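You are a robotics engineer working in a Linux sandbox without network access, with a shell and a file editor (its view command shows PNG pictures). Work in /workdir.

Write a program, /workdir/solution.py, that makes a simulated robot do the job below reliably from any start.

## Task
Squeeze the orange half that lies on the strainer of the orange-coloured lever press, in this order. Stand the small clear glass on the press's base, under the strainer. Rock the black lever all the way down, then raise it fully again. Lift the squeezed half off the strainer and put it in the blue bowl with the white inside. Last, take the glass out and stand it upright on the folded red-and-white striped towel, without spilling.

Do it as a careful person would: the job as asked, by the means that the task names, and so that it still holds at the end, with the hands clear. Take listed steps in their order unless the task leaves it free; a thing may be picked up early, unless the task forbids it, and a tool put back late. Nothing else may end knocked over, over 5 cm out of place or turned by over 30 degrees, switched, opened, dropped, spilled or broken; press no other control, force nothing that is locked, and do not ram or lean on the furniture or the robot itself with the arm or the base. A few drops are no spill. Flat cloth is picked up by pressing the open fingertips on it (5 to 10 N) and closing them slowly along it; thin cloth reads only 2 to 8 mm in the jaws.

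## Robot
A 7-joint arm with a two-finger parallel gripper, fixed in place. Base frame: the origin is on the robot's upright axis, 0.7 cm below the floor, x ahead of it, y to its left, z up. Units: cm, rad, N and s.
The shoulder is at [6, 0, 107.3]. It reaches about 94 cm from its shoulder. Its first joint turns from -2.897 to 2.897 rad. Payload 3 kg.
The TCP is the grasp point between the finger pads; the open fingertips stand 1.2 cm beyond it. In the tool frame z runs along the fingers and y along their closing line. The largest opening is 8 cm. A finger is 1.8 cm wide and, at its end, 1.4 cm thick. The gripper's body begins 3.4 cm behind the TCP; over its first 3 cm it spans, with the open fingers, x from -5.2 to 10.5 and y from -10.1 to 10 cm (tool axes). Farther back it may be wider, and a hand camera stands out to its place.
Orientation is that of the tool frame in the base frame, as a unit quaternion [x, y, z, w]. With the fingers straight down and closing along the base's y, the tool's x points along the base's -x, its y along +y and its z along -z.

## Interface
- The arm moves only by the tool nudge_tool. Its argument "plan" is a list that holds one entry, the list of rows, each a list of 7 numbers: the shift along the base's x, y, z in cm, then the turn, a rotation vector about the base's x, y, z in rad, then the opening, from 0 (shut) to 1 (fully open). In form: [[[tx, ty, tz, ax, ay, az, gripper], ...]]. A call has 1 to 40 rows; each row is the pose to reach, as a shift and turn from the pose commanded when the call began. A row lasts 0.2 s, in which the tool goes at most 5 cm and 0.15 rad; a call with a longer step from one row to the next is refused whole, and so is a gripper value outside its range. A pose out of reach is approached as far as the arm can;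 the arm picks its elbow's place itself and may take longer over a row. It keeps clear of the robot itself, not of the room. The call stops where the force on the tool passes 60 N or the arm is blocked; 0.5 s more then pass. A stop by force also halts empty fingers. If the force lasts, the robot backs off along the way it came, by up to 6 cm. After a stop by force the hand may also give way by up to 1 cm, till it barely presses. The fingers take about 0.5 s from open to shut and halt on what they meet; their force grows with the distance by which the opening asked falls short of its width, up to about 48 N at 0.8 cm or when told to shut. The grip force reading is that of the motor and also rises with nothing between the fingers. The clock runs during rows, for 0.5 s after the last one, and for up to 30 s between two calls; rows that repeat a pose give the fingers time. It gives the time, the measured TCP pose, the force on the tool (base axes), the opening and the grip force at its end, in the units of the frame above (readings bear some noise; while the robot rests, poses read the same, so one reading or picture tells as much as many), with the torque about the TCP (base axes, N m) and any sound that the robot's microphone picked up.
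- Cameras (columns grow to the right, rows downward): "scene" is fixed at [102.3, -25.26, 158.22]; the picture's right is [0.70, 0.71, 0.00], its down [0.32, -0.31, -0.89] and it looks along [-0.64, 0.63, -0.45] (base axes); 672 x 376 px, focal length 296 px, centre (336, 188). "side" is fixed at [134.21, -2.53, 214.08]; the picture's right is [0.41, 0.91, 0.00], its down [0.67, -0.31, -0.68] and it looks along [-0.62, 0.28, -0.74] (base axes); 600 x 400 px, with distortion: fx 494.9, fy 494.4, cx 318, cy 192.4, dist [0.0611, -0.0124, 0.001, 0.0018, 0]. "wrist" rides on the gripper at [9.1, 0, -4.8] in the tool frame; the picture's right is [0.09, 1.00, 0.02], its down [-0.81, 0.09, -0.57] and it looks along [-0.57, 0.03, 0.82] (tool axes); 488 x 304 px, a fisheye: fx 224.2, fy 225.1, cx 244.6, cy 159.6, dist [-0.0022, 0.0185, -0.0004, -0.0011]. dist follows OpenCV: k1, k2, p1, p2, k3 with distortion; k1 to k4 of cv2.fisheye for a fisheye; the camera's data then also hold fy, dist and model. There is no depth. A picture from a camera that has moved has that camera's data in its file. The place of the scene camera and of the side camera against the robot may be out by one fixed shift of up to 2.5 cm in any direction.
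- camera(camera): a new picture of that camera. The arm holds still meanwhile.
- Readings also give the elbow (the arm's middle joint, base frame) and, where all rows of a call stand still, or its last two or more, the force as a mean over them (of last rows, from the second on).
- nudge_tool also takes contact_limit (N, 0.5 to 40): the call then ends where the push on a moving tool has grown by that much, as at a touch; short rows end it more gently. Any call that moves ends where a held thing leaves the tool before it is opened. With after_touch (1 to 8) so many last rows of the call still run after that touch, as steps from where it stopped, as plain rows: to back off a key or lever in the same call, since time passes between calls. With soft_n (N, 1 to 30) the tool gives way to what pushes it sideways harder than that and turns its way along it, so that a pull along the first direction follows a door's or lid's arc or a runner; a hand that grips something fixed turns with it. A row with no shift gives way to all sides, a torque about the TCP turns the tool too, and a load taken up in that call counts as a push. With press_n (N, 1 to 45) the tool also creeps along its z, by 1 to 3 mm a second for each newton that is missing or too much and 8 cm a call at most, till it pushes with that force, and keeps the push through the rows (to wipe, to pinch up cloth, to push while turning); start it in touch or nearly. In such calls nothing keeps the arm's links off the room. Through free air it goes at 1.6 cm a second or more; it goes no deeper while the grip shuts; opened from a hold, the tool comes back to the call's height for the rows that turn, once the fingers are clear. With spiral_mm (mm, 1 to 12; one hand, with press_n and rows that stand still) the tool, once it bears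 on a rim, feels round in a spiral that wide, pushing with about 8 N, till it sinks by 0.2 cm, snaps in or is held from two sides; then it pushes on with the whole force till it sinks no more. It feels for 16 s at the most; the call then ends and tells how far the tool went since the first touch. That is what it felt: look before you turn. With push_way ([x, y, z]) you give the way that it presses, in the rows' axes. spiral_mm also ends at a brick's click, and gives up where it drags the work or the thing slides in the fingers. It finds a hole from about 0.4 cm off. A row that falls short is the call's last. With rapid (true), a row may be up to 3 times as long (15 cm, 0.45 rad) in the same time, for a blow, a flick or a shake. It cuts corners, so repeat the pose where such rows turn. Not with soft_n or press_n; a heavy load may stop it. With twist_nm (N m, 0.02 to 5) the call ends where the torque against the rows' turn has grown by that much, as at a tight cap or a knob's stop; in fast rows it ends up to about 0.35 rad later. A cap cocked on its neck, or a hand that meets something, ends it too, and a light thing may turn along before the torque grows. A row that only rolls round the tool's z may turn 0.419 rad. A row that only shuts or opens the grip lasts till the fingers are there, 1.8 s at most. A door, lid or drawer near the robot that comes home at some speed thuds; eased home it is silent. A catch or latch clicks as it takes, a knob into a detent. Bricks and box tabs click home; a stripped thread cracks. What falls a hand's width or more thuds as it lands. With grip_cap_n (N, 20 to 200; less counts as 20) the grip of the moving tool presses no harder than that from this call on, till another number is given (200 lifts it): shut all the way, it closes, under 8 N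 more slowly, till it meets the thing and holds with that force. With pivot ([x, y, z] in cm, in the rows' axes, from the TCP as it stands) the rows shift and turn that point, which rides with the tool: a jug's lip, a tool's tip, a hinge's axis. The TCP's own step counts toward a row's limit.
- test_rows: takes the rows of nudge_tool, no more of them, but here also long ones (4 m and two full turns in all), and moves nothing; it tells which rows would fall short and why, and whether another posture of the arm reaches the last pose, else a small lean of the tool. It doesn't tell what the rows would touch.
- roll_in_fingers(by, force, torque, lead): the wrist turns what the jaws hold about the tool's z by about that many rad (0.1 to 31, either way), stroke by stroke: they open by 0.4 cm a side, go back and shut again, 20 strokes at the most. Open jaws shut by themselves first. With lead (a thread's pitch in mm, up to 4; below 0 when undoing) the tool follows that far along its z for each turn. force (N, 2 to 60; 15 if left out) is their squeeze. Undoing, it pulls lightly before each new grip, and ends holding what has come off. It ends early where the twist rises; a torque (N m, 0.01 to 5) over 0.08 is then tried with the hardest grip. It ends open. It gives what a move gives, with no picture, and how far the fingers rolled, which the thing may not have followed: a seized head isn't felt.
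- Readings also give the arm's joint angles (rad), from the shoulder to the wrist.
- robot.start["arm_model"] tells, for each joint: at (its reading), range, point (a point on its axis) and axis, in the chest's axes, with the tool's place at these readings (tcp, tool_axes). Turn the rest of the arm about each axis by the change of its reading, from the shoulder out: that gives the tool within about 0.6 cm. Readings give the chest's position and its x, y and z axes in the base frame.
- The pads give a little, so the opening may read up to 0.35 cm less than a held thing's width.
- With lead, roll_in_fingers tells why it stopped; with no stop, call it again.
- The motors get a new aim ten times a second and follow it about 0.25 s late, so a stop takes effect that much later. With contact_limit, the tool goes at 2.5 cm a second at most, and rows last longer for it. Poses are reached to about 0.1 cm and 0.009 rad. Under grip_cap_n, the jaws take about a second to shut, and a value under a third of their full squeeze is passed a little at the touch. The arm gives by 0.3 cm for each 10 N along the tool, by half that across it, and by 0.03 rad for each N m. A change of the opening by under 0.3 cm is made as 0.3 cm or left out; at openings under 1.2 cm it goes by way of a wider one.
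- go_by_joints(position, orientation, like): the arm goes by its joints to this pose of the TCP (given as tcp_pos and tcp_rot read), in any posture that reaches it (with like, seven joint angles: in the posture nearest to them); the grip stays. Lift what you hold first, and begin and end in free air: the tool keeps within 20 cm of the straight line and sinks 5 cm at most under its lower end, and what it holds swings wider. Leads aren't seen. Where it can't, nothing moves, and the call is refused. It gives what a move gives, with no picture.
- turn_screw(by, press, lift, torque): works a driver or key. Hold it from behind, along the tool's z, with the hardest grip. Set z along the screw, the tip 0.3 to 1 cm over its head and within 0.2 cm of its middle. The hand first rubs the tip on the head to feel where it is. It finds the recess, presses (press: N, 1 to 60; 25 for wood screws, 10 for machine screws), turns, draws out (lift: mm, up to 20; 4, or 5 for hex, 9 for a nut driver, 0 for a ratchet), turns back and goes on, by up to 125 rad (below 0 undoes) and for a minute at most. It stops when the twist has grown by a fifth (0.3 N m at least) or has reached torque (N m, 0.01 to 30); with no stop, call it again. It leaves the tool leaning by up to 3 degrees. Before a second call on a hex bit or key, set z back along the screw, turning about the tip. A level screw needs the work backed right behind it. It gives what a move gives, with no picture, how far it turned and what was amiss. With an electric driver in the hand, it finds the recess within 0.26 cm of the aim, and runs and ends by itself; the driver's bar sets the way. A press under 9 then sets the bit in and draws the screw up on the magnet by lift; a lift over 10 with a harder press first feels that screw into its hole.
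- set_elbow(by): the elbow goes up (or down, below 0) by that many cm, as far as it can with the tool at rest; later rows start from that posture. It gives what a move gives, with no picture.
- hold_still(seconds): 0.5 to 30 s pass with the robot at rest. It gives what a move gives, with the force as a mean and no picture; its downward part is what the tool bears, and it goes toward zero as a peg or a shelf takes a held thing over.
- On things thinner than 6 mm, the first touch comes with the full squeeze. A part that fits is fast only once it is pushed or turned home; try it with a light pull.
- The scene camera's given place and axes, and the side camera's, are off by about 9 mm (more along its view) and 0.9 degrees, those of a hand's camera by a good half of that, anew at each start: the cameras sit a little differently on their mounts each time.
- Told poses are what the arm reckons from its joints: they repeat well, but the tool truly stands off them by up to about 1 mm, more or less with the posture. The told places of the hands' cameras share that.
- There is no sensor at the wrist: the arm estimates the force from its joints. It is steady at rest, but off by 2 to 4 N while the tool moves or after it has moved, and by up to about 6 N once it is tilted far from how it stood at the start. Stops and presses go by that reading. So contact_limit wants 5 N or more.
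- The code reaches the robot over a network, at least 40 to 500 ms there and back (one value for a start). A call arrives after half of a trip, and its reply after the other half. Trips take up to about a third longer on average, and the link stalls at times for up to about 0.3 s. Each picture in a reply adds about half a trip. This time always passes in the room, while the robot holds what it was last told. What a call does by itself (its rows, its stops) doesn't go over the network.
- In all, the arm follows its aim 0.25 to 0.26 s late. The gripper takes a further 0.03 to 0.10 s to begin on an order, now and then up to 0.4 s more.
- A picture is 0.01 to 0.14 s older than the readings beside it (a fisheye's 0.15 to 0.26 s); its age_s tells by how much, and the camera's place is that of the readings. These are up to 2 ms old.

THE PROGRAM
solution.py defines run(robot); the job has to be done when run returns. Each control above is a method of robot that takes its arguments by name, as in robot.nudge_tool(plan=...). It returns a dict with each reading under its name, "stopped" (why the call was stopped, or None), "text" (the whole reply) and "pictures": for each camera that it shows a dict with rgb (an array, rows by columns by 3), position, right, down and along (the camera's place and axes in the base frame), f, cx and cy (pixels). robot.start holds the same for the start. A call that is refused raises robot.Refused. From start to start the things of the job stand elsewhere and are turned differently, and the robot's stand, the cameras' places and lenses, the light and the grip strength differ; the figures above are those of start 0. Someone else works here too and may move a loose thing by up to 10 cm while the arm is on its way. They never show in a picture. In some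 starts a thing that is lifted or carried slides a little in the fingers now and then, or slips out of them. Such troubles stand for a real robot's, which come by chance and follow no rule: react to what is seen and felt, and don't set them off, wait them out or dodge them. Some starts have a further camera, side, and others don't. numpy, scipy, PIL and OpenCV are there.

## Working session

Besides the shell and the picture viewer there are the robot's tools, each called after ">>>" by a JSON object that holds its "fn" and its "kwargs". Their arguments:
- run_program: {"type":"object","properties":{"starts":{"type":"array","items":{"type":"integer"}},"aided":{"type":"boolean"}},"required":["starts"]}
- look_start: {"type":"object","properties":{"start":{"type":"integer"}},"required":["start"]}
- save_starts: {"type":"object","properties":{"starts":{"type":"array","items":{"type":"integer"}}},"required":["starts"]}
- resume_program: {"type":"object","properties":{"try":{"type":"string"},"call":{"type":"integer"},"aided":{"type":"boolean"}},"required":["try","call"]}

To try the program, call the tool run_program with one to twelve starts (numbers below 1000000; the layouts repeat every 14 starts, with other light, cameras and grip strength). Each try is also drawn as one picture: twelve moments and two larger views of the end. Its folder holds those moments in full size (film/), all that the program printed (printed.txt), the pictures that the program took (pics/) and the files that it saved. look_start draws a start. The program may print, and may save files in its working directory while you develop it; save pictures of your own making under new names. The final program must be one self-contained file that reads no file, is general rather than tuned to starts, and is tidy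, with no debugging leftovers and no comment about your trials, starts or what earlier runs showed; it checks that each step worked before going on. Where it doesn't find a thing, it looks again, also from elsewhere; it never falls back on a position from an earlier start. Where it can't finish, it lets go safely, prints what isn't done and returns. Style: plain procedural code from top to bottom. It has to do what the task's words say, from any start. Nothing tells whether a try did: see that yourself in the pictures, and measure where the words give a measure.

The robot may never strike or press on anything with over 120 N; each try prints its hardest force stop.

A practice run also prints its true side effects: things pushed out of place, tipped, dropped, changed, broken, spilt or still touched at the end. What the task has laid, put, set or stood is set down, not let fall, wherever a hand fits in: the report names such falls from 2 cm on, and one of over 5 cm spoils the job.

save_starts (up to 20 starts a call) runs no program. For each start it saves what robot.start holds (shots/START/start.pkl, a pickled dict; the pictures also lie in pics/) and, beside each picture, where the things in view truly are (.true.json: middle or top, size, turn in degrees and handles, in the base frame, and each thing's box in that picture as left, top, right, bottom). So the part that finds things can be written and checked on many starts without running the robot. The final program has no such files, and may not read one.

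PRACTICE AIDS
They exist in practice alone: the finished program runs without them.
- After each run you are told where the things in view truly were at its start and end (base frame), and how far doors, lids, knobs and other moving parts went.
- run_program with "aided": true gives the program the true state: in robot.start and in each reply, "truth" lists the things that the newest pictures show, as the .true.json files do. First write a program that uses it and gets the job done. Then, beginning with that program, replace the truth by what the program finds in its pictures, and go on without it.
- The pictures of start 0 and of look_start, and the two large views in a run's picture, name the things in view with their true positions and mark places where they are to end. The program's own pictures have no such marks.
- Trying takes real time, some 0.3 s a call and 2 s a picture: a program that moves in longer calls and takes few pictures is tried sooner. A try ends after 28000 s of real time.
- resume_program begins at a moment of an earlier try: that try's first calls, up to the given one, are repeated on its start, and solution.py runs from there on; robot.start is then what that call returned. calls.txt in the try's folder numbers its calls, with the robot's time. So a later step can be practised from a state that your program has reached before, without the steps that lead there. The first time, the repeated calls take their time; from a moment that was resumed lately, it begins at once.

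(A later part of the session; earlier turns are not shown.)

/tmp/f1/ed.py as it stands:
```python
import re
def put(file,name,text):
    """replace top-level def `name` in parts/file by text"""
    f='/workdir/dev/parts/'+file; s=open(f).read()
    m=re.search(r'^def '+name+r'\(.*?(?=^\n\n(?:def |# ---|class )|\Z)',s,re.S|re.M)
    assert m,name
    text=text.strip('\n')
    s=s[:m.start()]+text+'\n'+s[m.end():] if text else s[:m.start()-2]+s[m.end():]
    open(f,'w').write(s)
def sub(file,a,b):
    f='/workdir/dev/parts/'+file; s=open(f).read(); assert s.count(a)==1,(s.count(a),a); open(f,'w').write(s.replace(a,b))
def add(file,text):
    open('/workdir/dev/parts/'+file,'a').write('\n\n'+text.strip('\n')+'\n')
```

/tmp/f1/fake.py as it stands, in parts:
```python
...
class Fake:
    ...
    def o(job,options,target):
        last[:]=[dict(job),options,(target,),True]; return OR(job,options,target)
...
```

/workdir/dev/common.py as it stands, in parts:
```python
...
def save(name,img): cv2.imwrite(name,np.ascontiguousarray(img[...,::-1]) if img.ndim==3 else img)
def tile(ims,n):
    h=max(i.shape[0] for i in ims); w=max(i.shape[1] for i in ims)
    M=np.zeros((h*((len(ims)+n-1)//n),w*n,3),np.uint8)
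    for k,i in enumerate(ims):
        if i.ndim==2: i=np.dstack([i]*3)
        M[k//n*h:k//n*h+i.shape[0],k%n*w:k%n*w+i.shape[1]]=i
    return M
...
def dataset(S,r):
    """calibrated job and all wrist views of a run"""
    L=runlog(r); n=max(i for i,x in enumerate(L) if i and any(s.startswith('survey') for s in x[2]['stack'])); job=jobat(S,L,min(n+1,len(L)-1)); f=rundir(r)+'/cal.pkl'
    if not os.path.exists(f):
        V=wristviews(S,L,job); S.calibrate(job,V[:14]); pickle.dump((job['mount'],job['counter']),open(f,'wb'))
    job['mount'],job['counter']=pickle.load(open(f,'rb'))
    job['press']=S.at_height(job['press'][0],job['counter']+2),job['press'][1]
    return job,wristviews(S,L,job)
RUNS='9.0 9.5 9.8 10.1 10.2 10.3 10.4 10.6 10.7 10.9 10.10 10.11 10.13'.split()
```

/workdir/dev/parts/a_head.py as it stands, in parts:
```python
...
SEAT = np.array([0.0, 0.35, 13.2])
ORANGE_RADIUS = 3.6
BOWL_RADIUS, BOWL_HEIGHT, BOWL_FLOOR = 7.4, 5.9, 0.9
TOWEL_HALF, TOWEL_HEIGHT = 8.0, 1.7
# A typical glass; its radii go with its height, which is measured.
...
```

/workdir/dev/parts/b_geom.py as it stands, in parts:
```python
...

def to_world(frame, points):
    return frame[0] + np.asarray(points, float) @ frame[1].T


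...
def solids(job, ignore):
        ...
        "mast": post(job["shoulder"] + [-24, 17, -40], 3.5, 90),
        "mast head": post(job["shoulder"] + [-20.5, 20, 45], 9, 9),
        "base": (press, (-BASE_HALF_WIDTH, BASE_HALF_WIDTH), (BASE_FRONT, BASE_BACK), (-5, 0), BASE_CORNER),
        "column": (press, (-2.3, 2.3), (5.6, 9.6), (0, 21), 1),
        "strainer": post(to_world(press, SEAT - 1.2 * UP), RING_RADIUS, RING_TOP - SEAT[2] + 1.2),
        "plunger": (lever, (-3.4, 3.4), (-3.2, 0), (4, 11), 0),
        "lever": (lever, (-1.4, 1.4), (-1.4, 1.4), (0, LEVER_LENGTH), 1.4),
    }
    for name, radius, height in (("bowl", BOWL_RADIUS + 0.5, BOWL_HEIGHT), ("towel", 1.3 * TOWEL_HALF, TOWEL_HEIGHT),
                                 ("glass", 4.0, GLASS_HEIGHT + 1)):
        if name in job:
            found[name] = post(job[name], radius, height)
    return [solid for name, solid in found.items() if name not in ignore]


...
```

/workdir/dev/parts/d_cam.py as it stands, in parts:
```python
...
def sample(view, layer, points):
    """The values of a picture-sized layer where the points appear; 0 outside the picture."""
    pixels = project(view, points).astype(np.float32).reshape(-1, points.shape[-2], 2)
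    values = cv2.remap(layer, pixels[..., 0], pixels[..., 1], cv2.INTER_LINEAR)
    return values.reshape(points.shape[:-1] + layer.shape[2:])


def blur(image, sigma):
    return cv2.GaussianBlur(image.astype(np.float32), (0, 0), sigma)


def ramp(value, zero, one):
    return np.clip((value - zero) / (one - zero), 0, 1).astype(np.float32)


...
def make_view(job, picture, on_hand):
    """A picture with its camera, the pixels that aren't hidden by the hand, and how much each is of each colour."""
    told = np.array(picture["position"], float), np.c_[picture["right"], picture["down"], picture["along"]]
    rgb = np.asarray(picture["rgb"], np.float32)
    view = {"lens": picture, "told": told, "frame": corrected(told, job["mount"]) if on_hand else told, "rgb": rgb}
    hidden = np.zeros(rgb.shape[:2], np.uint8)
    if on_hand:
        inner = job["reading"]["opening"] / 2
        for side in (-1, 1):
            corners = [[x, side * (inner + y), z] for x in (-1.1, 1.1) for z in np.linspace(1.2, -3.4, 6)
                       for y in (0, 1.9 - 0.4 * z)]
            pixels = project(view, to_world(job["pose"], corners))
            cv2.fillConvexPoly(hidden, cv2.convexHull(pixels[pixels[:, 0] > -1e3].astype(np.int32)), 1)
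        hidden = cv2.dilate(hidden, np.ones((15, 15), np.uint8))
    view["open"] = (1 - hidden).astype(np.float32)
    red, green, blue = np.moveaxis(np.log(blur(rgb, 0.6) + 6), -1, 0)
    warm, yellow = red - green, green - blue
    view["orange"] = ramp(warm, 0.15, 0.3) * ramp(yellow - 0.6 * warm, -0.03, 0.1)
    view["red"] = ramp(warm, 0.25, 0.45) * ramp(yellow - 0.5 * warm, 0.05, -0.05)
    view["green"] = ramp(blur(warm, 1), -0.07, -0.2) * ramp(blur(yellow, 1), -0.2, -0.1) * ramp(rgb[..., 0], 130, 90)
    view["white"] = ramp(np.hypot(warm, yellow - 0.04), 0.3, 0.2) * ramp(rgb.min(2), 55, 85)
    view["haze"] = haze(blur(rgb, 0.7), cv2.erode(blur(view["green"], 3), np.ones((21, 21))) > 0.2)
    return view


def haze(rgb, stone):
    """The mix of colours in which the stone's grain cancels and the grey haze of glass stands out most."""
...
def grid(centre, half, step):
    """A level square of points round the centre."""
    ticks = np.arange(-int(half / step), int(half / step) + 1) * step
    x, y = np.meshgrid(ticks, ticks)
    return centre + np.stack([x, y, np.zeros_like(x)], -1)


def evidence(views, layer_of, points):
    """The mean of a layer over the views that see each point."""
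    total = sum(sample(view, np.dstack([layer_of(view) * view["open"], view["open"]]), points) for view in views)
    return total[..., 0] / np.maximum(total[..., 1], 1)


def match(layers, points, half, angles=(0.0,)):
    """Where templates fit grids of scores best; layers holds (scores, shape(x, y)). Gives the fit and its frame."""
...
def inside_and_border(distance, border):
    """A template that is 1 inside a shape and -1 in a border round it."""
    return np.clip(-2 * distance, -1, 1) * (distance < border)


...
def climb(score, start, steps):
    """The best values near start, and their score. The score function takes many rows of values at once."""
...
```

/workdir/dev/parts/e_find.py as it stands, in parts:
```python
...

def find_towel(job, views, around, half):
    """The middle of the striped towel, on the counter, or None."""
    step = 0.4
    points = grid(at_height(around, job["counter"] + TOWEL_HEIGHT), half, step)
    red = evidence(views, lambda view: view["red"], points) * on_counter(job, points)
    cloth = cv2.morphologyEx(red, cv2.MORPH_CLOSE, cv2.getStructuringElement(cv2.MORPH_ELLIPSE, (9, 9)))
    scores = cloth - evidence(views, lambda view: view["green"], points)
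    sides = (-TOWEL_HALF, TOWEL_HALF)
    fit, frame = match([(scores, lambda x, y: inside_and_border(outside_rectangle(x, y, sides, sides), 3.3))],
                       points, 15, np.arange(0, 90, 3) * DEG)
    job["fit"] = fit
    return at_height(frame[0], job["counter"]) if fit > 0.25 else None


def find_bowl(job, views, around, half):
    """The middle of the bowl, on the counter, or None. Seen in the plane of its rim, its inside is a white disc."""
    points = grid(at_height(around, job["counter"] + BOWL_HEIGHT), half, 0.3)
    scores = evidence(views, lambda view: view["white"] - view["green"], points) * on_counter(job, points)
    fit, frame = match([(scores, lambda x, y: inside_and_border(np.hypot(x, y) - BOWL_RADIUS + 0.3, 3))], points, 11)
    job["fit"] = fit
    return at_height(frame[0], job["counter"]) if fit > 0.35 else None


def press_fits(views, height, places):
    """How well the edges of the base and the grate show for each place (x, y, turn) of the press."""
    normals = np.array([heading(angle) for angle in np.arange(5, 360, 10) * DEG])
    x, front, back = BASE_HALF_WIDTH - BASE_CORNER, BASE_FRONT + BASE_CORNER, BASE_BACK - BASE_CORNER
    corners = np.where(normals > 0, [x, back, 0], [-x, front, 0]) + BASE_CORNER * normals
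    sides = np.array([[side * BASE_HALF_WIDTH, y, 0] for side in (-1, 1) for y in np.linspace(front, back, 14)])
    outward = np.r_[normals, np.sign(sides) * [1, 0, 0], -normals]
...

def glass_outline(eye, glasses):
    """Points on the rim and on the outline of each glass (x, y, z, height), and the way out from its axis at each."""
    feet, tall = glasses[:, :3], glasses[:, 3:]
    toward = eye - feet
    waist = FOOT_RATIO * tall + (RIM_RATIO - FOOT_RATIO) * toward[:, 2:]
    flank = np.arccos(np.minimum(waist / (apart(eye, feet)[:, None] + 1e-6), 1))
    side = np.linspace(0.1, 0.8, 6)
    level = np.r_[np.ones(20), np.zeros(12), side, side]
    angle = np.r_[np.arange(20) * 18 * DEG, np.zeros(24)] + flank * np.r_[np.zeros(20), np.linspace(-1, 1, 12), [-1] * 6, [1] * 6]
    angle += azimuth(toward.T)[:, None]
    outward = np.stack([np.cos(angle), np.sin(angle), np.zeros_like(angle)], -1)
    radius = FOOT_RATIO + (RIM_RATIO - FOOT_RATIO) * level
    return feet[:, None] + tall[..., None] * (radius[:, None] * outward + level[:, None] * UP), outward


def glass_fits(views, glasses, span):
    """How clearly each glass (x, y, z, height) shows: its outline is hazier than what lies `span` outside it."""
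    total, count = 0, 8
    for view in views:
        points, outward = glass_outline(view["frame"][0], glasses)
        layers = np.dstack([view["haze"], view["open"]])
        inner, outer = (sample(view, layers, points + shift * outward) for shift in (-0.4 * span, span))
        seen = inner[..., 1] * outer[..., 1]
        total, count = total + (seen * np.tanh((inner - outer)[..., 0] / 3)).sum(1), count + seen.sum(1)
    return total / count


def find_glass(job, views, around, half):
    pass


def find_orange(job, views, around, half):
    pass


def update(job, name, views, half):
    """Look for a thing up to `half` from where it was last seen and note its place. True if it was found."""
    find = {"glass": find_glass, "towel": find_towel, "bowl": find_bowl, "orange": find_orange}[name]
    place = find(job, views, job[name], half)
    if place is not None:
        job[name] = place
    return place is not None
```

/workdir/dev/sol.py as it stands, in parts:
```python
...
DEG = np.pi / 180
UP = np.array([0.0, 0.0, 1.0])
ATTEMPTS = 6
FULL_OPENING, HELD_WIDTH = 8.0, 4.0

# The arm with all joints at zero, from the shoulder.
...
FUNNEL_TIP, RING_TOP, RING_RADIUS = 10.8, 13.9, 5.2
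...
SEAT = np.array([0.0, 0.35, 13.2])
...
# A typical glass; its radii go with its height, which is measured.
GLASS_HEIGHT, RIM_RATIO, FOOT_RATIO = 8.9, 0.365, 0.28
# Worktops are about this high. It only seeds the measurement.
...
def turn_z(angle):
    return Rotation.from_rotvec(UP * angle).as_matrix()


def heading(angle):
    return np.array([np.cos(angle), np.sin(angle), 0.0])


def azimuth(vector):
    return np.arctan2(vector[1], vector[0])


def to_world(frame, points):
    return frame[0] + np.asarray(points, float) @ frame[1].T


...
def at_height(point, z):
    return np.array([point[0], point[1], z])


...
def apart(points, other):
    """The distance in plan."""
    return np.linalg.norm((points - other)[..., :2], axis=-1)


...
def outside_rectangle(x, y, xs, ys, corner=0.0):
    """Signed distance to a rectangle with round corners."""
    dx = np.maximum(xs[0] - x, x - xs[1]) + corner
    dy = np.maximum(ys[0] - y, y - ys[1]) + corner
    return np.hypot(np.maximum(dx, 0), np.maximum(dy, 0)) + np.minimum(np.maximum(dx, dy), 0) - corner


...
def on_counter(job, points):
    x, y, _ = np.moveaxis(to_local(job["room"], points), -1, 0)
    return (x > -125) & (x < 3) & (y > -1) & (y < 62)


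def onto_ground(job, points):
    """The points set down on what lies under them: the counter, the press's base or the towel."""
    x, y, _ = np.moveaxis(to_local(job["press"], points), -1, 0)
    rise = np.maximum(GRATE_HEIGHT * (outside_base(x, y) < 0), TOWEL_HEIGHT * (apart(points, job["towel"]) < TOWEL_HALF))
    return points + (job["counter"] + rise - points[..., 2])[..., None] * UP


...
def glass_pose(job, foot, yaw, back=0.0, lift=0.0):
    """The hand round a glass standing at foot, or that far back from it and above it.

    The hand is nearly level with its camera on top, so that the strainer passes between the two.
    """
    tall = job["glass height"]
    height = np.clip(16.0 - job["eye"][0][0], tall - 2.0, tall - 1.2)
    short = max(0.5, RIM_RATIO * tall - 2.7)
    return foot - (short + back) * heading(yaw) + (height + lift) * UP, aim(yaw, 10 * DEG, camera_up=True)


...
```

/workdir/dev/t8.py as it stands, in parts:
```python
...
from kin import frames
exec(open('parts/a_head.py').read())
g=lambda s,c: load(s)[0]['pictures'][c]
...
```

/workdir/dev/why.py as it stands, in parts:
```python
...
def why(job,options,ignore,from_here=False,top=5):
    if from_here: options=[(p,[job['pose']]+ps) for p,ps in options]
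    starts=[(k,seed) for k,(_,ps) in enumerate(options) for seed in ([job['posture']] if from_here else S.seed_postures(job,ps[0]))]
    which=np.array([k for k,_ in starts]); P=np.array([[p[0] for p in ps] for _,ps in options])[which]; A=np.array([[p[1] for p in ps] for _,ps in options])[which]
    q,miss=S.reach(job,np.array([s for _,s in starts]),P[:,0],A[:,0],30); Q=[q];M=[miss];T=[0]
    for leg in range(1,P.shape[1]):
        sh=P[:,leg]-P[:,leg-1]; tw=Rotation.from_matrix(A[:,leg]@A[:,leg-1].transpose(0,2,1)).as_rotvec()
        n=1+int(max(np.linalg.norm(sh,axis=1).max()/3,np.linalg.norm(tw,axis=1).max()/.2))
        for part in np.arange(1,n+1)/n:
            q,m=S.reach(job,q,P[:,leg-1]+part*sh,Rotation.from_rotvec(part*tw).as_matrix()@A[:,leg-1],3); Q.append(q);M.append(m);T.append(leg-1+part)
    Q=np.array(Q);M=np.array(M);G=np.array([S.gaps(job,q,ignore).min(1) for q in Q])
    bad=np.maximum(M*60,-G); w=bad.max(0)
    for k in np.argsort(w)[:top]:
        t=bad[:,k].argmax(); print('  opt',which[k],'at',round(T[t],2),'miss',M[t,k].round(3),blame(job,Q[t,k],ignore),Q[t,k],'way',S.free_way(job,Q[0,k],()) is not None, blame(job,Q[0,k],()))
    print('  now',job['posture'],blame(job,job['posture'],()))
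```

```bash
cd /workdir/dev; export OMP_NUM_THREADS=1 OPENBLAS_NUM_THREADS=1; sed -i 's/S.free_way(job,Q\[0,k\],())/S.free_way(job,Q[0,k])/' why.py; cp why.py /tmp/f1/; (cd /tmp/f1; nohup python3 fake.py base,towel,bowl,orange 0 56 > /tmp/a.txt 2>&1 &)
python3 - <<'EOF'
from ed import *
sub('d_cam.py','''    view["haze"] = haze(blur(rgb, 0.7), cv2.erode(blur(view["green"], 3), np.ones((21, 21))) > 0.2)
''','''    view["glassy"] = np.dstack([*haze_and_brightness(blur(rgb, 0.7), view["green"]), view["open"]]).astype(np.float32)
''')
put('d_cam.py','haze','''
def haze_and_brightness(rgb, green):
    """The mix of colours in which the stone's grain cancels and grey haze stands out; brightness against the stone's."""
    green = cv2.erode(blur(green, 3), np.ones((21, 21), np.uint8))
    stone = green >= min(0.2, np.percentile(green, 97))
    colour = np.median(rgb[stone], 0) + 1
    grain = np.cov((rgb - blur(rgb, 5))[stone].T) + 0.02 * np.eye(3)
    mix = np.linalg.solve(grain, 1.4 * colour[1] - colour)
    return rgb @ mix / np.sqrt(mix @ grain @ mix), np.log((rgb.max(2) + 3) / colour[1])
''')
sub('a_head.py','8.9, 0.365, 0.28','8.9, 0.358, 0.28')
sub('g_task.py','RIM_RATIO * tall - 2.7','RIM_RATIO * tall - 2.65')
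put('e_find.py','glass_outline','''
def glass_outline(eye, glasses):
    """Points on the outline of each glass (x, y, z, height), and the way out from its axis at each.

    They come in five groups of ten: the near and the far half of the rim, the foot and the two flanks.
    """
    feet, tall = glasses[:, :3], glasses[:, 3:]
    toward = eye - feet
    waist = FOOT_RATIO * tall + (RIM_RATIO - FOOT_RATIO) * toward[:, 2:]
    flank = np.arccos(np.clip(waist / (apart(eye, feet)[:, None] + 1e-6), 0, 0.9))
    level = np.r_[np.ones(20), np.zeros(10), np.tile(np.linspace(0.05, 0.8, 10), 2)]
    angle = azimuth(toward.T)[:, None] + np.r_[np.arange(-81, 270, 18) * DEG, np.zeros(30)]
    angle += flank * np.r_[np.zeros(20), np.linspace(-0.9, 0.9, 10), np.repeat([-1, 1], 10)]
    outward = np.stack([np.cos(angle), np.sin(angle), np.zeros_like(angle)], -1)
    radius = FOOT_RATIO + (RIM_RATIO - FOOT_RATIO) * level
    return feet[:, None] + tall[..., None] * (radius[:, None] * outward + level[:, None] * UP), outward


def behind_strainer(job, eye, points):
    seat = to_world(job["press"], SEAT)
    part = (seat[2] - eye[2]) / (points[..., 2:] - eye[2] + 1e-6)
    return (apart(eye + part * (points - eye), seat) < RING_RADIUS + 0.5) & (part[..., 0] > 0)
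''')
put('e_find.py','glass_fits','''
def glass_fits(job, views, glasses, leeway=0.0):
    """How clearly and evenly the outline of each glass shows. Glass is hazy over the dark stone and dims what is bright."""
    def glassier(here, beside):
        bright = ramp(beside[..., 1], 0.4, 0.55)
        change = np.tanh((here - beside)[..., :2] / [3, -0.12])
        return (1 - bright) * change[..., 0] + bright * change[..., 1]

    total, count = 0, 0
    for view in views:
        eye = view["frame"][0]
        points, outward = glass_outline(eye, glasses)
        wall, outside = (sample(view, view["glassy"], points + out * outward) for out in (-0.07 - leeway, 0.3 + leeway))
        shows = glassier(wall, outside)
        if not leeway:
            mouth = sample(view, view["glassy"], (points - 0.5 * outward)[:, :20])
            shows[:, :20] = 0.8 * shows[:, :20] + 0.4 * glassier(wall[:, :20], mouth)
        seen = wall[..., 2] * outside[..., 2] * ~behind_strainer(job, eye, points)
        total, count = total + (seen * shows).reshape(-1, 5, 10).sum(2), count + seen.reshape(-1, 5, 10).sum(2)
    weight = count.sum(1) + 6 + 3 * len(views)
    mean = total.sum(1) / weight
    return mean - EVEN * np.abs(total - mean[:, None] * count).sum(1) / weight
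''')
put('e_find.py','find_glass','''
def find_glass(job, views, around, half):
    """The middle of the standing glass's foot, or None. With three views or more its height is measured too."""
    def fits(glasses, leeway=0.0):
        return glass_fits(job, views, glasses, leeway) + 0.1 * ramp(apart(glasses[:, :3], around), 1.5, 0.7)

    step = 0.3 if half < 10 else 0.6
    feet = grid(around, half, step).reshape(-1, 3)
    feet = onto_ground(job, feet[on_counter(job, feet) | (apart(feet, around) < 1)])
    glasses = np.c_[feet, np.full(len(feet), job["glass height"])]
    rough = np.concatenate([fits(batch, step - 0.3) for batch in np.array_split(glasses, 1 + len(glasses) // 2000)])
    results = []
    for _ in range(4):
        start = glasses[np.argmax(rough)]
        results.append(climb(fits, start, [step / 3, step / 3, 0, 0.2 * (len(views) > 2)]))
        rough[apart(feet, start[:3]) < 1.2] = -1
    glass, fit = max(results, key=lambda result: result[1])
    job["fit"] = sorted(result[1] for result in results)[:-3:-1]
    if fit < 0.33:
        return None
    job["glass height"] = glass[3]
    return glass[:3]
''')
sub('a_head.py','ATTEMPTS = 6\n','ATTEMPTS = 6\nEVEN = 0.4\n')
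EOF
./build.sh; cat > t22.py <<'EOF'
from common import *
import sol as S,time,collections,sys
rng=np.random.default_rng(0); R=collections.defaultdict(list); EV=[float(x) for x in sys.argv[1].split(',')]
for r in (sys.argv[2:] or RUNS[3:]):
    job,V=dataset(S,r); cnt=collections.Counter()
    def one(k,vs,around,half,H=None):
        t=vs[-1]['T']['juice glass']; foot=S.onto_ground(job,np.array(t['centre'])); o=[]
        for S.EVEN in EV:
            job['glass height']=H or t['size'][2]; f=S.find_glass(job,vs,foot+[.2,.1,0] if around is None else around,half)
            o.append([*job['fit'],9 if f is None else S.apart(f,foot),job['glass height']-t['size'][2]])
        if 'absent' in k and f is not None and o[-1][2]>1 or 'absent' not in k and o[-1][2]>.5: print(r,k,vs[-1]['i'],np.array(o[-1]))
        if 'absent' not in k or o[-1][2]>1: R[k].append(o)
    sv=[v for v in V if 'survey' in v['stack']]; t=time.time(); one('survey',sv,S.to_world(job['room'],[-60,30,0]),70,8.9); t=time.time()-t
    for v in V:
        st=v['stack']; foot=S.onto_ground(job,np.array(v['T']['juice glass']['centre']))
        if v['opening']>7.5 and S.apart(foot,job['press'][0])>8 and S.apart(v['frame'][0],job['press'][0])<30: one('absent grate',[v],job['press'][0],4)
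        k='pick' if 'pick_up_glass' in st and 'search' not in st else 'set' if 'set_glass' in st else 'orange' if 'pick_up_orange' in st else None
        if not k: continue
        on='grate' if S.apart(foot,job['press'][0])<2 else 'base' if foot[2]>job['counter']+1.9 else 'towel' if foot[2]>job['counter']+1 else 'counter'
        k=on+' '+k; cnt[k]+=1; k+=str(cnt[k]-1) if on!='base' else ''
        if k in('grate pick3','grate pick4'): continue
        one(k,[v],None,4); one('absent',[v],foot+rng.uniform(6.5,10)*S.heading(rng.uniform(0,7)),4)
print('t',t)
for k,X in R.items():
    X=np.array(X); print(f'{k:14s} n{len(X):3d}',*[f'| {x[:,0].min():.2f} {np.median(x[:,0]):.2f} {x[:,0].max():.2f} 2nd {x[:,1].max():.2f} e {np.median(x[:,2]):.2f} {x[:,2].max():.2f}' for x in X.transpose(1,0,2)])
print('dH',np.array(R['survey'])[:,-1,3])
EOF
python3 t22.py 0,0.8,0.4
```

```text
10.1 absent 48 [0.4  0.33 9.29 0.  ]
10.2 grate orange0 80 [0.44 0.33 0.53 0.  ]
10.2 absent 126 [ 0.35  0.26 12.08  0.  ]
10.4 absent 49 [ 0.36  0.29 10.78  0.  ]
10.7 absent grate 20 [ 0.34  0.32 34.02  0.  ]
10.7 absent 33 [0.45 0.26 6.72 0.  ]
10.9 absent grate 7 [ 0.51  0.34 39.8   0.  ]
10.10 absent grate 22 [ 0.36  0.31 36.19  0.  ]
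10.10 absent 39 [0.38 0.29 9.45 0.  ]
10.10 absent 50 [ 0.34  0.21 11.63  0.  ]
10.10 absent 106 [ 0.36  0.24 12.33  0.  ]
10.11 absent grate 14 [ 0.39  0.35 40.19  0.  ]
10.11 absent 48 [ 0.38  0.29 12.94  0.  ]
10.11 absent 107 [ 0.44  0.29 11.07  0.  ]
10.11 absent 124 [0.49 0.4  6.39 0.  ]
10.13 absent grate 8 [ 0.67  0.5  36.6   0.  ]
10.13 absent 55 [ 0.33  0.24 13.19  0.  ]
t 11.284850120544434
survey         n 10 | 0.43 0.62 0.75 2nd 0.62 e 0.11 0.61 | 0.37 0.53 0.68 2nd 0.56 e 0.09 0.20 | 0.41 0.57 0.72 2nd 0.59 e 0.11 0.20
absent grate   n 53 | 0.20 0.29 0.72 2nd 0.56 e 9.00 40.44 | 0.10 0.19 0.61 2nd 0.46 e 9.00 39.78 | 0.15 0.23 0.67 2nd 0.50 e 9.00 40.19
counter pick0  n 10 | 0.68 0.80 0.91 2nd 0.49 e 0.15 0.28 | 0.56 0.69 0.81 2nd 0.35 e 0.15 0.28 | 0.62 0.74 0.86 2nd 0.41 e 0.16 0.28
absent         n130 | 0.16 0.30 0.56 2nd 0.47 e 9.00 13.06 | 0.10 0.21 0.38 2nd 0.29 e 9.00 11.07 | 0.12 0.26 0.49 2nd 0.40 e 9.00 13.19
counter pick1  n 10 | 0.61 0.77 0.88 2nd 0.62 e 0.13 0.21 | 0.45 0.65 0.78 2nd 0.38 e 0.13 0.36 | 0.53 0.70 0.83 2nd 0.45 e 0.13 0.36
counter pick2  n 10 | 0.64 0.81 0.89 2nd 0.51 e 0.10 0.23 | 0.49 0.68 0.79 2nd 0.32 e 0.13 0.33 | 0.56 0.74 0.84 2nd 0.37 e 0.11 0.24
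counter pick3  n 10 | 0.71 0.86 0.94 2nd 0.43 e 0.11 0.33 | 0.56 0.73 0.84 2nd 0.29 e 0.13 0.33 | 0.64 0.79 0.89 2nd 0.36 e 0.10 0.33
counter pick4  n 10 | 0.46 0.61 0.66 2nd 0.41 e 0.10 0.30 | 0.33 0.41 0.51 2nd 0.29 e 0.16 9.00 | 0.39 0.51 0.58 2nd 0.35 e 0.10 0.30
grate set0     n 10 | 0.58 0.72 0.82 2nd 0.47 e 0.16 0.31 | 0.47 0.63 0.72 2nd 0.36 e 0.17 0.31 | 0.49 0.67 0.77 2nd 0.41 e 0.16 0.31
grate set1     n 10 | 0.51 0.65 0.79 2nd 0.56 e 0.13 0.38 | 0.40 0.50 0.69 2nd 0.37 e 0.14 0.45 | 0.45 0.57 0.74 2nd 0.47 e 0.14 0.38
grate orange0  n 10 | 0.49 0.54 0.63 2nd 0.54 e 0.37 0.51 | 0.37 0.43 0.50 2nd 0.49 e 0.32 0.53 | 0.44 0.49 0.57 2nd 0.49 e 0.39 0.53
grate pick0    n  9 | 0.56 0.61 0.71 2nd 0.48 e 0.13 0.29 | 0.44 0.47 0.54 2nd 0.35 e 0.25 0.41 | 0.50 0.53 0.63 2nd 0.40 e 0.13 0.29
grate pick1    n  9 | 0.57 0.69 0.79 2nd 0.53 e 0.13 0.33 | 0.40 0.60 0.69 2nd 0.37 e 0.23 0.33 | 0.48 0.64 0.74 2nd 0.45 e 0.23 0.33
grate pick2    n  8 | 0.59 0.77 0.81 2nd 0.53 e 0.16 0.37 | 0.49 0.66 0.69 2nd 0.45 e 0.17 0.37 | 0.52 0.71 0.74 2nd 0.49 e 0.16 0.37
towel set0     n  9 | 0.59 0.78 0.84 2nd 0.39 e 0.08 0.29 | 0.50 0.68 0.72 2nd 0.26 e 0.14 0.36 | 0.54 0.73 0.78 2nd 0.33 e 0.11 0.36
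towel set1     n  9 | 0.69 0.79 0.84 2nd 0.56 e 0.12 0.34 | 0.62 0.69 0.73 2nd 0.41 e 0.11 0.37 | 0.66 0.73 0.78 2nd 0.49 e 0.11 0.37
base pick      n  6 | 0.54 0.77 0.82 2nd 0.39 e 0.08 0.18 | 0.41 0.65 0.70 2nd 0.26 e 0.16 0.26 | 0.49 0.70 0.76 2nd 0.30 e 0.13 0.20
dH [-0.1  -0.1   0.05  0.    0.    0.   -0.05  0.05  0.    0.  ]
```

```bash
cd /workdir/dev; export OMP_NUM_THREADS=1 OPENBLAS_NUM_THREADS=1
cat > t23.py <<'EOF'
from common import *
import sol as S,time,collections,sys
R=collections.defaultdict(list)
for r in (sys.argv[1:] or RUNS):
    job,V=dataset(S,r); cnt=collections.Counter()
    def one(k,f,n,vs,around,half):
        c=np.array(vs[-1]['T'][n]['centre']); p=f(job,vs,c+[3,2,0] if around is None else around,half); R[k].append([job['fit'],9 if p is None else S.apart(p,c)])
        if R[k][-1][1]>1: print(r,k,vs[-1]['i'],np.array(R[k][-1]))
    sv=[v for v in V if 'survey' in v['stack']]; m=S.to_world(job['room'],[-60,30,0])
    one('towel survey',S.find_towel,'folded tea towel',sv,m,70); one('bowl survey',S.find_bowl,'cereal bowl',sv,m,70)
    for v in V:
        st=v['stack']
        if st.startswith('stand_glass_on_towel look'): cnt['t']+=1; one(f"towel{cnt['t']}",S.find_towel,'folded tea towel',[v],None,25) if r[0]!='9' else 0
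        if 'carry_orange_to_bowl' in st or st.startswith('put_orange_in_bowl look'): cnt['b']+=1; one(f"bowl{cnt['b']}",S.find_bowl,'cereal bowl',[v],None,25)
    o=[]
    for v in (V[1],V[7]):
        l=np.log(v['rgb']+6); P=job['press']
        for p in ([0,.35,15],[0,-9,0]): c=S.sample(v,S.blur(l,1.5),S.to_world(P,[p]))[0]; o+=[c[0]-c[1],c[1]-c[2]]
    print(r,np.array(o))
for k,x in R.items(): x=np.array(x); print(f'{k:14s} n{len(x)} fit {x[:,0].min():.2f} {np.median(x[:,0]):.2f} err {np.median(x[:,1]):.2f} {x[:,1].max():.2f}')
EOF
python3 t23.py; cat /tmp/a.txt
```

```text
9.0 towel survey 23 [0.81 1.82]
9.0 [0.58 0.97 0.45 0.55 0.53 0.89 0.19 0.04]
9.5 towel survey 23 [0.88 1.44]
9.5 [0.51 1.15 0.49 0.85 0.51 0.93 0.45 0.73]
9.8 towel survey 30 [0.82 1.12]
9.8 [0.57 1.32 0.45 0.84 0.57 1.08 0.   0.  ]
10.1 towel survey 23 [0.88 1.13]
10.1 [0.62 1.2  0.54 0.85 0.63 1.06 0.24 0.2 ]
10.2 towel survey 24 [0.81 1.38]
10.2 [0.63 0.86 0.59 0.78 0.64 0.76 0.28 0.1 ]
10.3 [0.45 1.56 0.37 0.94 0.46 1.36 0.38 1.02]
10.4 towel survey 23 [0.87 1.54]
10.4 [0.6  0.94 0.49 0.82 0.57 0.77 0.47 0.7 ]
10.6 towel survey 25 [0.87 1.11]
10.6 [0.47 1.75 0.42 1.04 0.45 1.7  0.34 0.6 ]
10.7 towel survey 24 [0.9  1.27]
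10.7 bowl2 92 [0.33 9.  ]
10.7 [0.47 0.88 0.39 0.66 0.54 0.98 0.41 0.68]
10.9 towel survey 25 [0.87 1.71]
10.9 [0.54 1.4  0.6  0.84 0.57 1.11 0.62 0.88]
10.10 towel survey 26 [0.87 1.33]
10.10 [0.49 0.68 0.45 0.55 0.5  0.55 0.39 0.38]
10.11 towel survey 24 [0.74 1.58]
10.11 [0.39 1.39 0.4  0.76 0.   0.   0.   0.  ]
10.13 towel survey 28 [0.86 1.3 ]
10.13 [0.49 1.35 0.45 0.79 0.51 1.15 0.21 0.23]
towel survey   n13 fit 0.74 0.87 err 1.33 1.82
bowl survey    n13 fit 0.56 0.81 err 0.23 0.61
bowl1          n10 fit 0.57 0.80 err 0.32 0.58
bowl2          n10 fit 0.33 0.64 err 0.20 9.00
base 2 L 2 Stopped: I can't reach the glass 0 [5. 2.] 89 cpu 11
  opt 27 at 0.6 miss 0.0 (-1.1, 'strainer', 32) [-1.93  0.33  1.    2.2  -2.22  1.07 -0.78] way True (4.9, 'strainer', 32)
  now [-1.33  0.12  0.04  1.79  0.06  1.17 -0.79] (3.9, 'lever', 9)
base 4 L 4 Stopped: I can't reach the glass 0 [5. 1.] 88 cpu 10
  opt 0 at 2.0 miss 0.0 (-0.5, 'strainer', 29) [-0.36  0.88 -0.7   1.36 -2.36  0.29 -0.18] way True (5.3, 'strainer', 32)
  now [-1.86  0.54  1.06  1.6  -0.3   1.   -0.59] (7.7, 'trunk', 0)
base 23 L 9 Stopped: I can't reach the glass 0 [ 6. -0.] 86 cpu 8
  opt 0 at 3.0 miss 0.0 (-0.6, 'strainer', 21) [-1.32  0.14  1.04  2.43 -2.6   0.86 -0.43] way True (6.3, 'strainer', 32)
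  now [ 0.63 -0.79 -0.99  2.4  -0.53  1.01 -0.39] (5.9, 'trunk', 0)
base 28 L 0 Stopped: I can't reach the glass 0 [5. 1.] 90 cpu 11
```

```bash
cd /workdir/dev; export OMP_NUM_THREADS=1 OPENBLAS_NUM_THREADS=1; cat > t24.py <<'EOF'
from common import *
import sol as S
A=[];B=[];C=[]
for r in ('10.1','10.3','10.7','10.9','10.11','10.13'):
    job,V=dataset(S,r); t=V[-1]['T']['folded tea towel']; print(t['size'],t['foot_top_z'],V[-1]['T']['cereal bowl']['size'],V[-1]['T']['orange half']['size'])
    v=[v for v in V if v['stack'].endswith('stand_glass_on_towel look')][1]; pts=S.grid(S.at_height(t['centre'],job['counter']+1.7),12,.1)
    im=S.sample(v,v['rgb'],pts).astype(np.uint8); x,y,_=np.moveaxis((pts-t['centre'])@S.turn_z(np.radians(t['yaw'])),-1,0); a,b=t['size'][0]/2,t['size'][1]/2
    im[np.abs(S.outside_rectangle(x,y,(-a,a),(-b,b)))<.06]=(0,255,255); A.append(im)
    t=V[-1]['T']['cereal bowl']; pts=S.grid(S.at_height(t['centre'],job['counter']+5.9),12,.1)
    for v,D in zip([v for v in V if 'carry_orange_to_bowl' in v['stack']],(B,C)):
        im=S.sample(v,v['rgb'],pts).astype(np.uint8); im[(np.abs(S.apart(pts,np.array(t['centre']))-7.4)<.06)&(np.arange(241)%8<2)]=(255,0,0); D.append(im)
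save('z.png',tile(A+B+C,6))
EOF
python3 t24.py
```

```text
[15.8, 16.4, 1.7] [91.0, 92.8] [15.0, 14.3, 5.9] [7.2, 7.2, 3.5]
[15.8, 16.4, 1.7] [90.4, 92.2] [15.0, 14.3, 5.9] [7.2, 7.2, 3.5]
[15.8, 16.4, 1.7] [90.5, 92.3] [15.0, 14.3, 5.9] [7.2, 7.2, 3.5]
[15.8, 16.4, 1.7] [90.6, 92.4] [15.0, 14.3, 5.9] [7.2, 7.2, 3.5]
[15.8, 16.4, 1.7] [91.3, 93.2] [15.0, 14.3, 5.9] [7.2, 7.2, 3.5]
[15.8, 16.4, 1.7] [90.8, 92.6] [15.0, 14.3, 5.9] [7.2, 7.2, 3.5]
```

View /workdir/dev/z.png

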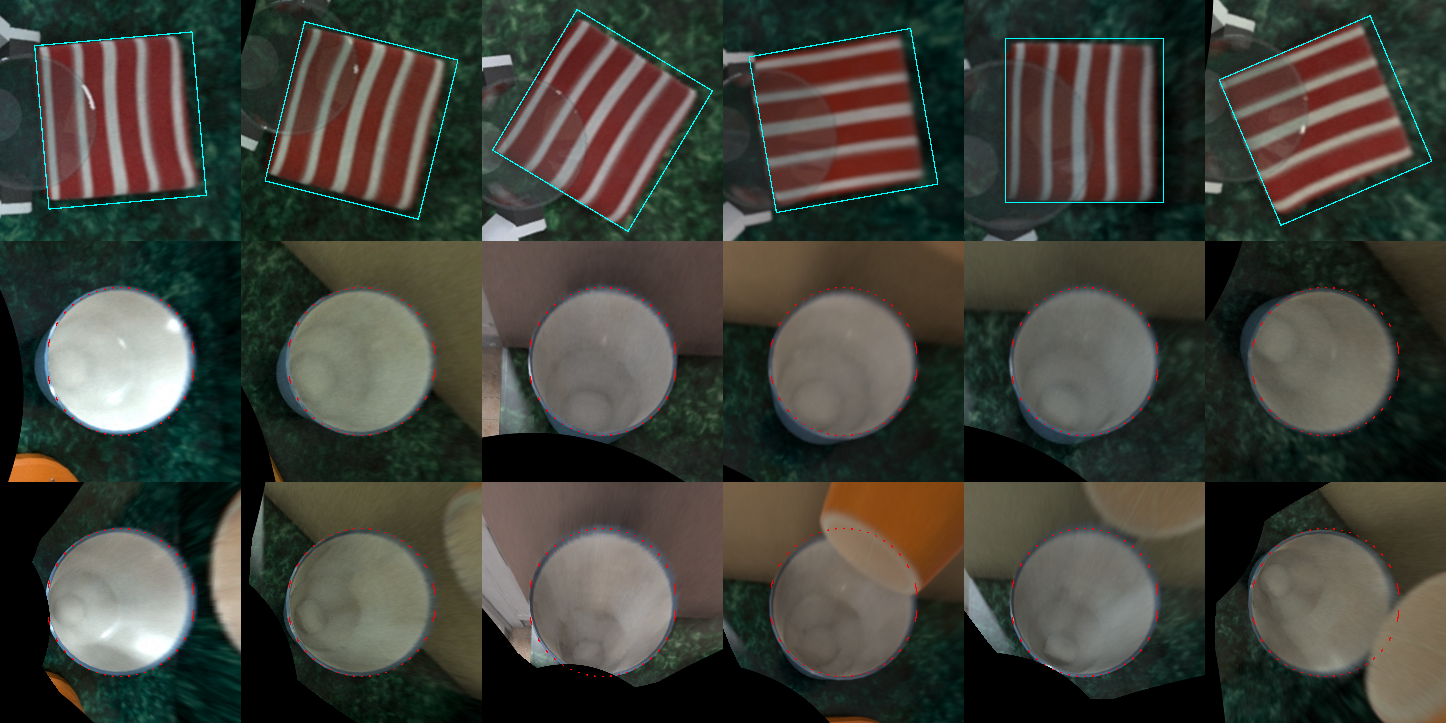

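```bash
cd /workdir/dev; export OMP_NUM_THREADS=1 OPENBLAS_NUM_THREADS=1; python3 - <<'EOF'
from ed import *
sub('a_head.py','EVEN = 0.4\n','')
sub('e_find.py','mean - EVEN *','mean - 0.7 *')
sub('e_find.py','if fit < 0.33:','if fit < 0.37:')
sub('a_head.py','TOWEL_HALF, TOWEL_HEIGHT = 8.0, 1.7','TOWEL_HALF, TOWEL_HEIGHT = 7.3, 1.7')
sub('b_geom.py','1.3 * TOWEL_HALF','1.4 * TOWEL_HALF')
sub('a_head.py','BOWL_FLOOR = 7.4, 5.9, 0.9','BOWL_FLOOR = 7.3, 5.8, 0.6')
sub('a_head.py','ORANGE_RADIUS = 3.6','ORANGE_RADIUS = 3.55')
sub('d_cam.py','''    view["white"] = ramp(np.hypot(warm, yellow - 0.04), 0.3, 0.2) * ramp(rgb.min(2), 55, 85)
    view["glassy"] = np.dstack([*haze_and_brightness(blur(rgb, 0.7), view["green"]), view["open"]]).astype(np.float32)
''','''    haze, brightness = haze_and_brightness(blur(rgb, 0.7), view["green"])
    view["white"] = ramp(np.hypot(warm, yellow - 0.06), 0.33, 0.23) * ramp(brightness, 0.3, 0.6)
    view["blue"] = ramp(blue - red, -0.3, 0.3)
    view["glassy"] = np.dstack([haze, brightness, view["open"]]).astype(np.float32)
    view["fruity"] = np.dstack([red, green, blue, view["orange"], view["open"]])
''')
put('e_find.py','find_towel','''
def find_towel(job, views, around, half):
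    """The middle of the striped towel, on the counter, or None."""
    def square(x, y):
        return inside_and_border(outside_rectangle(x, y, (-TOWEL_HALF, TOWEL_HALF), (-TOWEL_HALF, TOWEL_HALF)) / 3, 1.1)

    points = grid(at_height(around, job["counter"] + 0.7 * TOWEL_HEIGHT), half, 0.4)
    red = evidence(views, lambda view: view["red"], points) * on_counter(job, points)
    cloth = cv2.morphologyEx(red, cv2.MORPH_CLOSE, cv2.getStructuringElement(cv2.MORPH_ELLIPSE, (9, 9)))
    scores = cloth - evidence(views, lambda view: view["green"], points)
    fit, frame = match([(scores, square)], points, 15, np.arange(0, 90, 3) * DEG)
    job["fit"] = fit
    return at_height(frame[0], job["counter"]) if fit > 0.35 else None
''')
put('e_find.py','find_bowl','''
def find_bowl(job, views, around, half):
    """The middle of the bowl, on the counter, or None. In the plane of its rim it is a white disc in a blue ring."""
    def ring(x, y):
        out = np.hypot(x, y) - BOWL_RADIUS + 0.35
        return out * np.exp(-(out / 0.45) ** 2)

    points = grid(at_height(around, job["counter"] + BOWL_HEIGHT), half, 0.2)
    white = evidence(views, lambda view: view["white"] - view["green"], points) * on_counter(job, points)
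    layers = [(white, lambda x, y: inside_and_border(np.hypot(x, y) - BOWL_RADIUS + 0.3, 2)),
              (4 * evidence(views, lambda view: view["blue"] - 0.5, points), ring)]
    fit, frame = match(layers, points, 10)
    job["fit"] = fit
    return at_height(frame[0], job["counter"]) if fit > 0.45 else None
''')
put('e_find.py','find_orange','''
def orange_fits(views, halves):
    """How clearly each half (x, y, z, 1 for dome up or -1 for dome down) shows: orange, with an edge all round."""
    up = halves[:, 3:]
    centres = halves[:, :3] + ORANGE_RADIUS * (up < 0) * UP
    angle = np.arange(5, 360, 10)[:, None] * DEG
    total, count = 0, 0
    for view in views:
        toward = (view["frame"][0] - centres)[:, None]
        distance = np.linalg.norm(toward, axis=2, keepdims=True)
        across = unit(np.cross(UP, toward))
        outward = unit(np.cos(angle) * across + np.sin(angle) * np.cross(toward / distance, across)
                       + ORANGE_RADIUS * toward / distance ** 2)
        on_dome = (outward[..., 2] * up > 0)[..., None]
        points = centres[:, None] + ORANGE_RADIUS * np.where(on_dome, outward, unit(outward * [1, 1, 0]))
        deep, inner, outer = (sample(view, view["fruity"], points + out * outward) for out in (-1.0, -0.35, 0.35))
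        edge = np.tanh(np.linalg.norm((inner - outer)[..., :3], axis=2) / 0.2)
        seen = inner[..., 4] * outer[..., 4]
        total = total + (seen * edge * deep[..., 3] * inner[..., 3]).reshape(-1, 6, 6).sum(2)
        count = count + seen.reshape(-1, 6, 6).sum(2)
    return even_mean(total, count, 6 + len(views))


def find_orange(job, views, around, half):
    """The point under the middle of the orange half, on the strainer, in the bowl or wherever it lies; or None."""
    feet = places_round(job, around, half, 0.4)
    for place, radius in ((to_world(job["press"], SEAT), RING_RADIUS), (job["bowl"] + BOWL_FLOOR * UP, BOWL_RADIUS)):
        feet[apart(feet, place) < radius, 2] = place[2]
    halves = np.concatenate([np.c_[feet, np.full(len(feet), up)] for up in (1, -1)])
    found, fit = best_of(halves, lambda rows, _: orange_fits(views, rows), around, [0.15, 0.15, 0, 0])
    job["fit"] = fit, found[3]
    return found[:3] if fit > 0.45 else None
''')
sub('e_find.py','''    weight = count.sum(1) + 6 + 3 * len(views)
    mean = total.sum(1) / weight
    return mean - 0.7 * np.abs(total - mean[:, None] * count).sum(1) / weight
''','''    return even_mean(total, count, 6 + 3 * len(views))
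''')
sub('e_find.py','def glass_outline(','''def even_mean(totals, counts, doubt):
    """The mean score along outlines, given by parts; less where the parts differ or little of them is seen."""
    weight = counts.sum(1) + doubt
    mean = totals.sum(1) / weight
    return mean - 0.7 * np.abs(totals - mean[:, None] * counts).sum(1) / weight


def places_round(job, around, half, step):
    places = grid(around, half, step).reshape(-1, 3)
    return onto_ground(job, places[on_counter(job, places) | (apart(places, around) < 1)])


def best_of(candidates, fits, expected, steps):
    """The candidate (x, y, ...) that fits(rows, roughly) best, refined, and its fit. The expected place is favoured."""
    def score(rows, roughly=False):
        return fits(rows, roughly) + 0.1 * ramp(apart(rows[:, :3], expected), 1.5, 0.7)

    rough = np.concatenate([score(rows, True) for rows in np.array_split(candidates, 1 + len(candidates) // 2000)])
    results = []
    for _ in range(5):
        start = candidates[np.argmax(rough)]
        results.append(climb(score, start, steps))
        rough[apart(candidates, start) < 1.2] = -1
    return max(results, key=lambda result: result[1])


def glass_outline(''')
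put('e_find.py','find_glass','''
def find_glass(job, views, around, half):
    """The middle of the standing glass's foot, or None. With three views or more its height is measured too."""
    step = 0.3 if half < 10 else 0.6
    feet = places_round(job, around, half, step)
    found, fit = best_of(np.c_[feet, np.full(len(feet), job["glass height"])],
                         lambda rows, roughly: glass_fits(job, views, rows, roughly * (step - 0.3)),
                         around, [step / 3, step / 3, 0, 0.2 * (len(views) > 2)])
    job["fit"] = fit, 0
    if fit < 0.37:
        return None
    job["glass height"] = found[3]
    return found[:3]
''')
sub('e_find.py','glasses, leeway=0.0):','glasses, leeway):')
sub('b_geom.py','def to_world(','''def unit(vectors):
    return vectors / (np.linalg.norm(vectors, axis=-1, keepdims=True) + 1e-9)


def to_world(''')
s=open('t23.py').read()
a=s.index("    o=[]\n"); b=s.index("for k,x in R.items()")
s=s[:a]+'''        O=np.array(v['T']['orange half']['centre']); seat=S.to_world(job['press'],S.SEAT)
        if 'pick_up_orange' in st: one('orange seat',S.find_orange,'orange half',[v],seat,3)
        if st.endswith('put_orange_in_bowl look'): one('orange bowl',S.find_orange,'orange half',[v],job['bowl'],5); one('bowl after',S.find_bowl,'cereal bowl',[v],None,25)
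        if 'carry_orange_to_bowl' in st: S.find_orange(job,[v],job['bowl'],5); R['absent in bowl'].append([job['fit'][0]]*2); S.find_towel(job,[v],job['bowl'],25); R['absent towel'].append([job['fit']]*2)
        if 'on_towel pick' in st: S.find_orange(job,[v],seat,4); R['absent seat'].append([job['fit'][0]]*2)
        if st.endswith('on_towel look'): S.find_bowl(job,[v],job['towel'],25); R['absent bowl'].append([job['fit']]*2)
    one('orange survey',S.find_orange,'orange half',sv[:3],seat+[3,0,0],14)
'''+s[b:]
s=s.replace("R[k].append([job['fit'],","R[k].append([np.ravel(job['fit'])[0],").replace("st.startswith('stand_glass_on_towel look')","st.endswith('stand_glass_on_towel look')")
open('t23.py','w').write(s)
EOF
./build.sh; python3 t23.py; cut -c1-150 /tmp/a.txt | grep -v "  now"
```

```text
9.0 towel survey 23 [0.82 1.02]
10.1 orange seat 79 [0.25 9.  ]
10.1 towel1 113 [0.24 9.  ]
10.1 towel3 117 [0.35 3.61]
10.2 orange seat 80 [0.28 9.  ]
10.2 towel1 115 [0.13 9.  ]
10.2 towel3 119 [0.4  3.84]
10.3 orange seat 78 [0.29 9.  ]
10.3 towel1 112 [0.15 9.  ]
10.3 towel3 116 [0.39 2.97]
10.4 orange seat 79 [0.25 9.  ]
10.6 orange seat 82 [0.26 9.  ]
10.6 towel1 117 [0.21 9.  ]
10.6 towel3 121 [0.38 3.33]
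10.7 orange seat 81 [0.32 9.  ]
10.7 bowl after 97 [0.41 9.  ]
10.7 towel1 141 [0.23 9.  ]
10.7 towel3 145 [0.41 3.49]
10.9 towel survey 25 [0.87 1.15]
10.9 orange seat 81 [0.29 9.  ]
10.9 towel1 117 [0.15 9.  ]
10.9 towel3 121 [0.42 3.82]
10.10 orange seat 80 [0.29 9.  ]
10.10 towel1 114 [0.14 9.  ]
10.10 towel3 118 [0.42 3.33]
10.11 towel survey 24 [0.77 1.5 ]
10.11 orange seat 81 [0.37 9.  ]
10.11 towel1 115 [0.76 1.56]
10.11 towel3 119 [0.36 4.49]
10.13 orange seat 87 [0.3 9. ]
10.13 towel1 122 [0.15 9.  ]
10.13 towel3 126 [0.38 3.28]
towel survey   n13 fit 0.77 0.87 err 0.93 1.50
bowl survey    n13 fit 0.55 0.65 err 0.24 0.67
absent bowl    n45 fit 0.09 0.28 err 0.28 0.54
orange survey  n13 fit 0.73 0.83 err 0.21 0.70
orange seat    n10 fit 0.25 0.29 err 9.00 9.00
bowl1          n10 fit 0.68 0.78 err 0.20 0.45
absent in bowl n20 fit 0.10 0.10 err 0.10 0.10
absent towel   n20 fit 0.10 0.23 err 0.23 0.31
bowl2          n10 fit 0.54 0.71 err 0.10 0.45
orange bowl    n10 fit 0.45 0.74 err 0.29 0.38
bowl after     n10 fit 0.41 0.70 err 0.20 9.00
absent seat    n51 fit 0.14 0.25 err 0.25 0.50
towel1         n9 fit 0.13 0.15 err 9.00 9.00
towel2         n9 fit 0.83 0.86 err 0.20 0.45
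towel3         n9 fit 0.35 0.39 err 3.49 4.49
base 2 L 2 Stopped: I can't reach the glass 0 [5. 2.] 89 cpu 11
  opt 27 at 0.6 miss 0.0 (-1.1, 'strainer', 32) [-1.93  0.33  1.    2.2  -2.22  1.07 -0.78] way True (4.9, 'strainer', 32)
base 4 L 4 Stopped: I can't reach the glass 0 [5. 1.] 88 cpu 10
  opt 0 at 2.0 miss 0.0 (-0.5, 'strainer', 29) [-0.36  0.88 -0.7   1.36 -2.36  0.29 -0.18] way True (5.3, 'strainer', 32)
base 23 L 9 Stopped: I can't reach the glass 0 [ 6. -0.] 86 cpu 8
  opt 0 at 3.0 miss 0.0 (-0.6, 'strainer', 21) [-1.32  0.14  1.04  2.43 -2.6   0.86 -0.43] way True (6.3, 'strainer', 32)
base 28 L 0 Stopped: I can't reach the glass 0 [5. 1.] 90 cpu 11
  opt 13 at 3.0 miss 0.0 (-0.9, 'strainer', 25) [ 1.4   0.83 -0.72  1.4  -2.36  0.27 -0.2 ] way True (4.7, 'door ajar', 3)
base 46 L 4 Stopped: I can't reach the glass 0 [5. 2.] 87 cpu 9
  opt 27 at 2.0 miss 0.0 (-0.9, 'strainer', 29) [-1.34  0.91  0.75  1.47 -2.41  0.97 -1.03] way True (4.7, 'strainer', 32)
base 49 L 7 Stopped: I can't reach the glass 0 [4. 2.] 84 cpu 7
  opt 0 at 0.6 miss 0.0 (-1.0, 'strainer', 32) [-1.07  0.28  1.03  2.23 -2.49  0.84 -0.65] way True (5.1, 'strainer', 32)
base 50 of 56
towel 46 L 4 Stopped: I can't reach the glass 0 [-43.  10.] 68 cpu 6
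```

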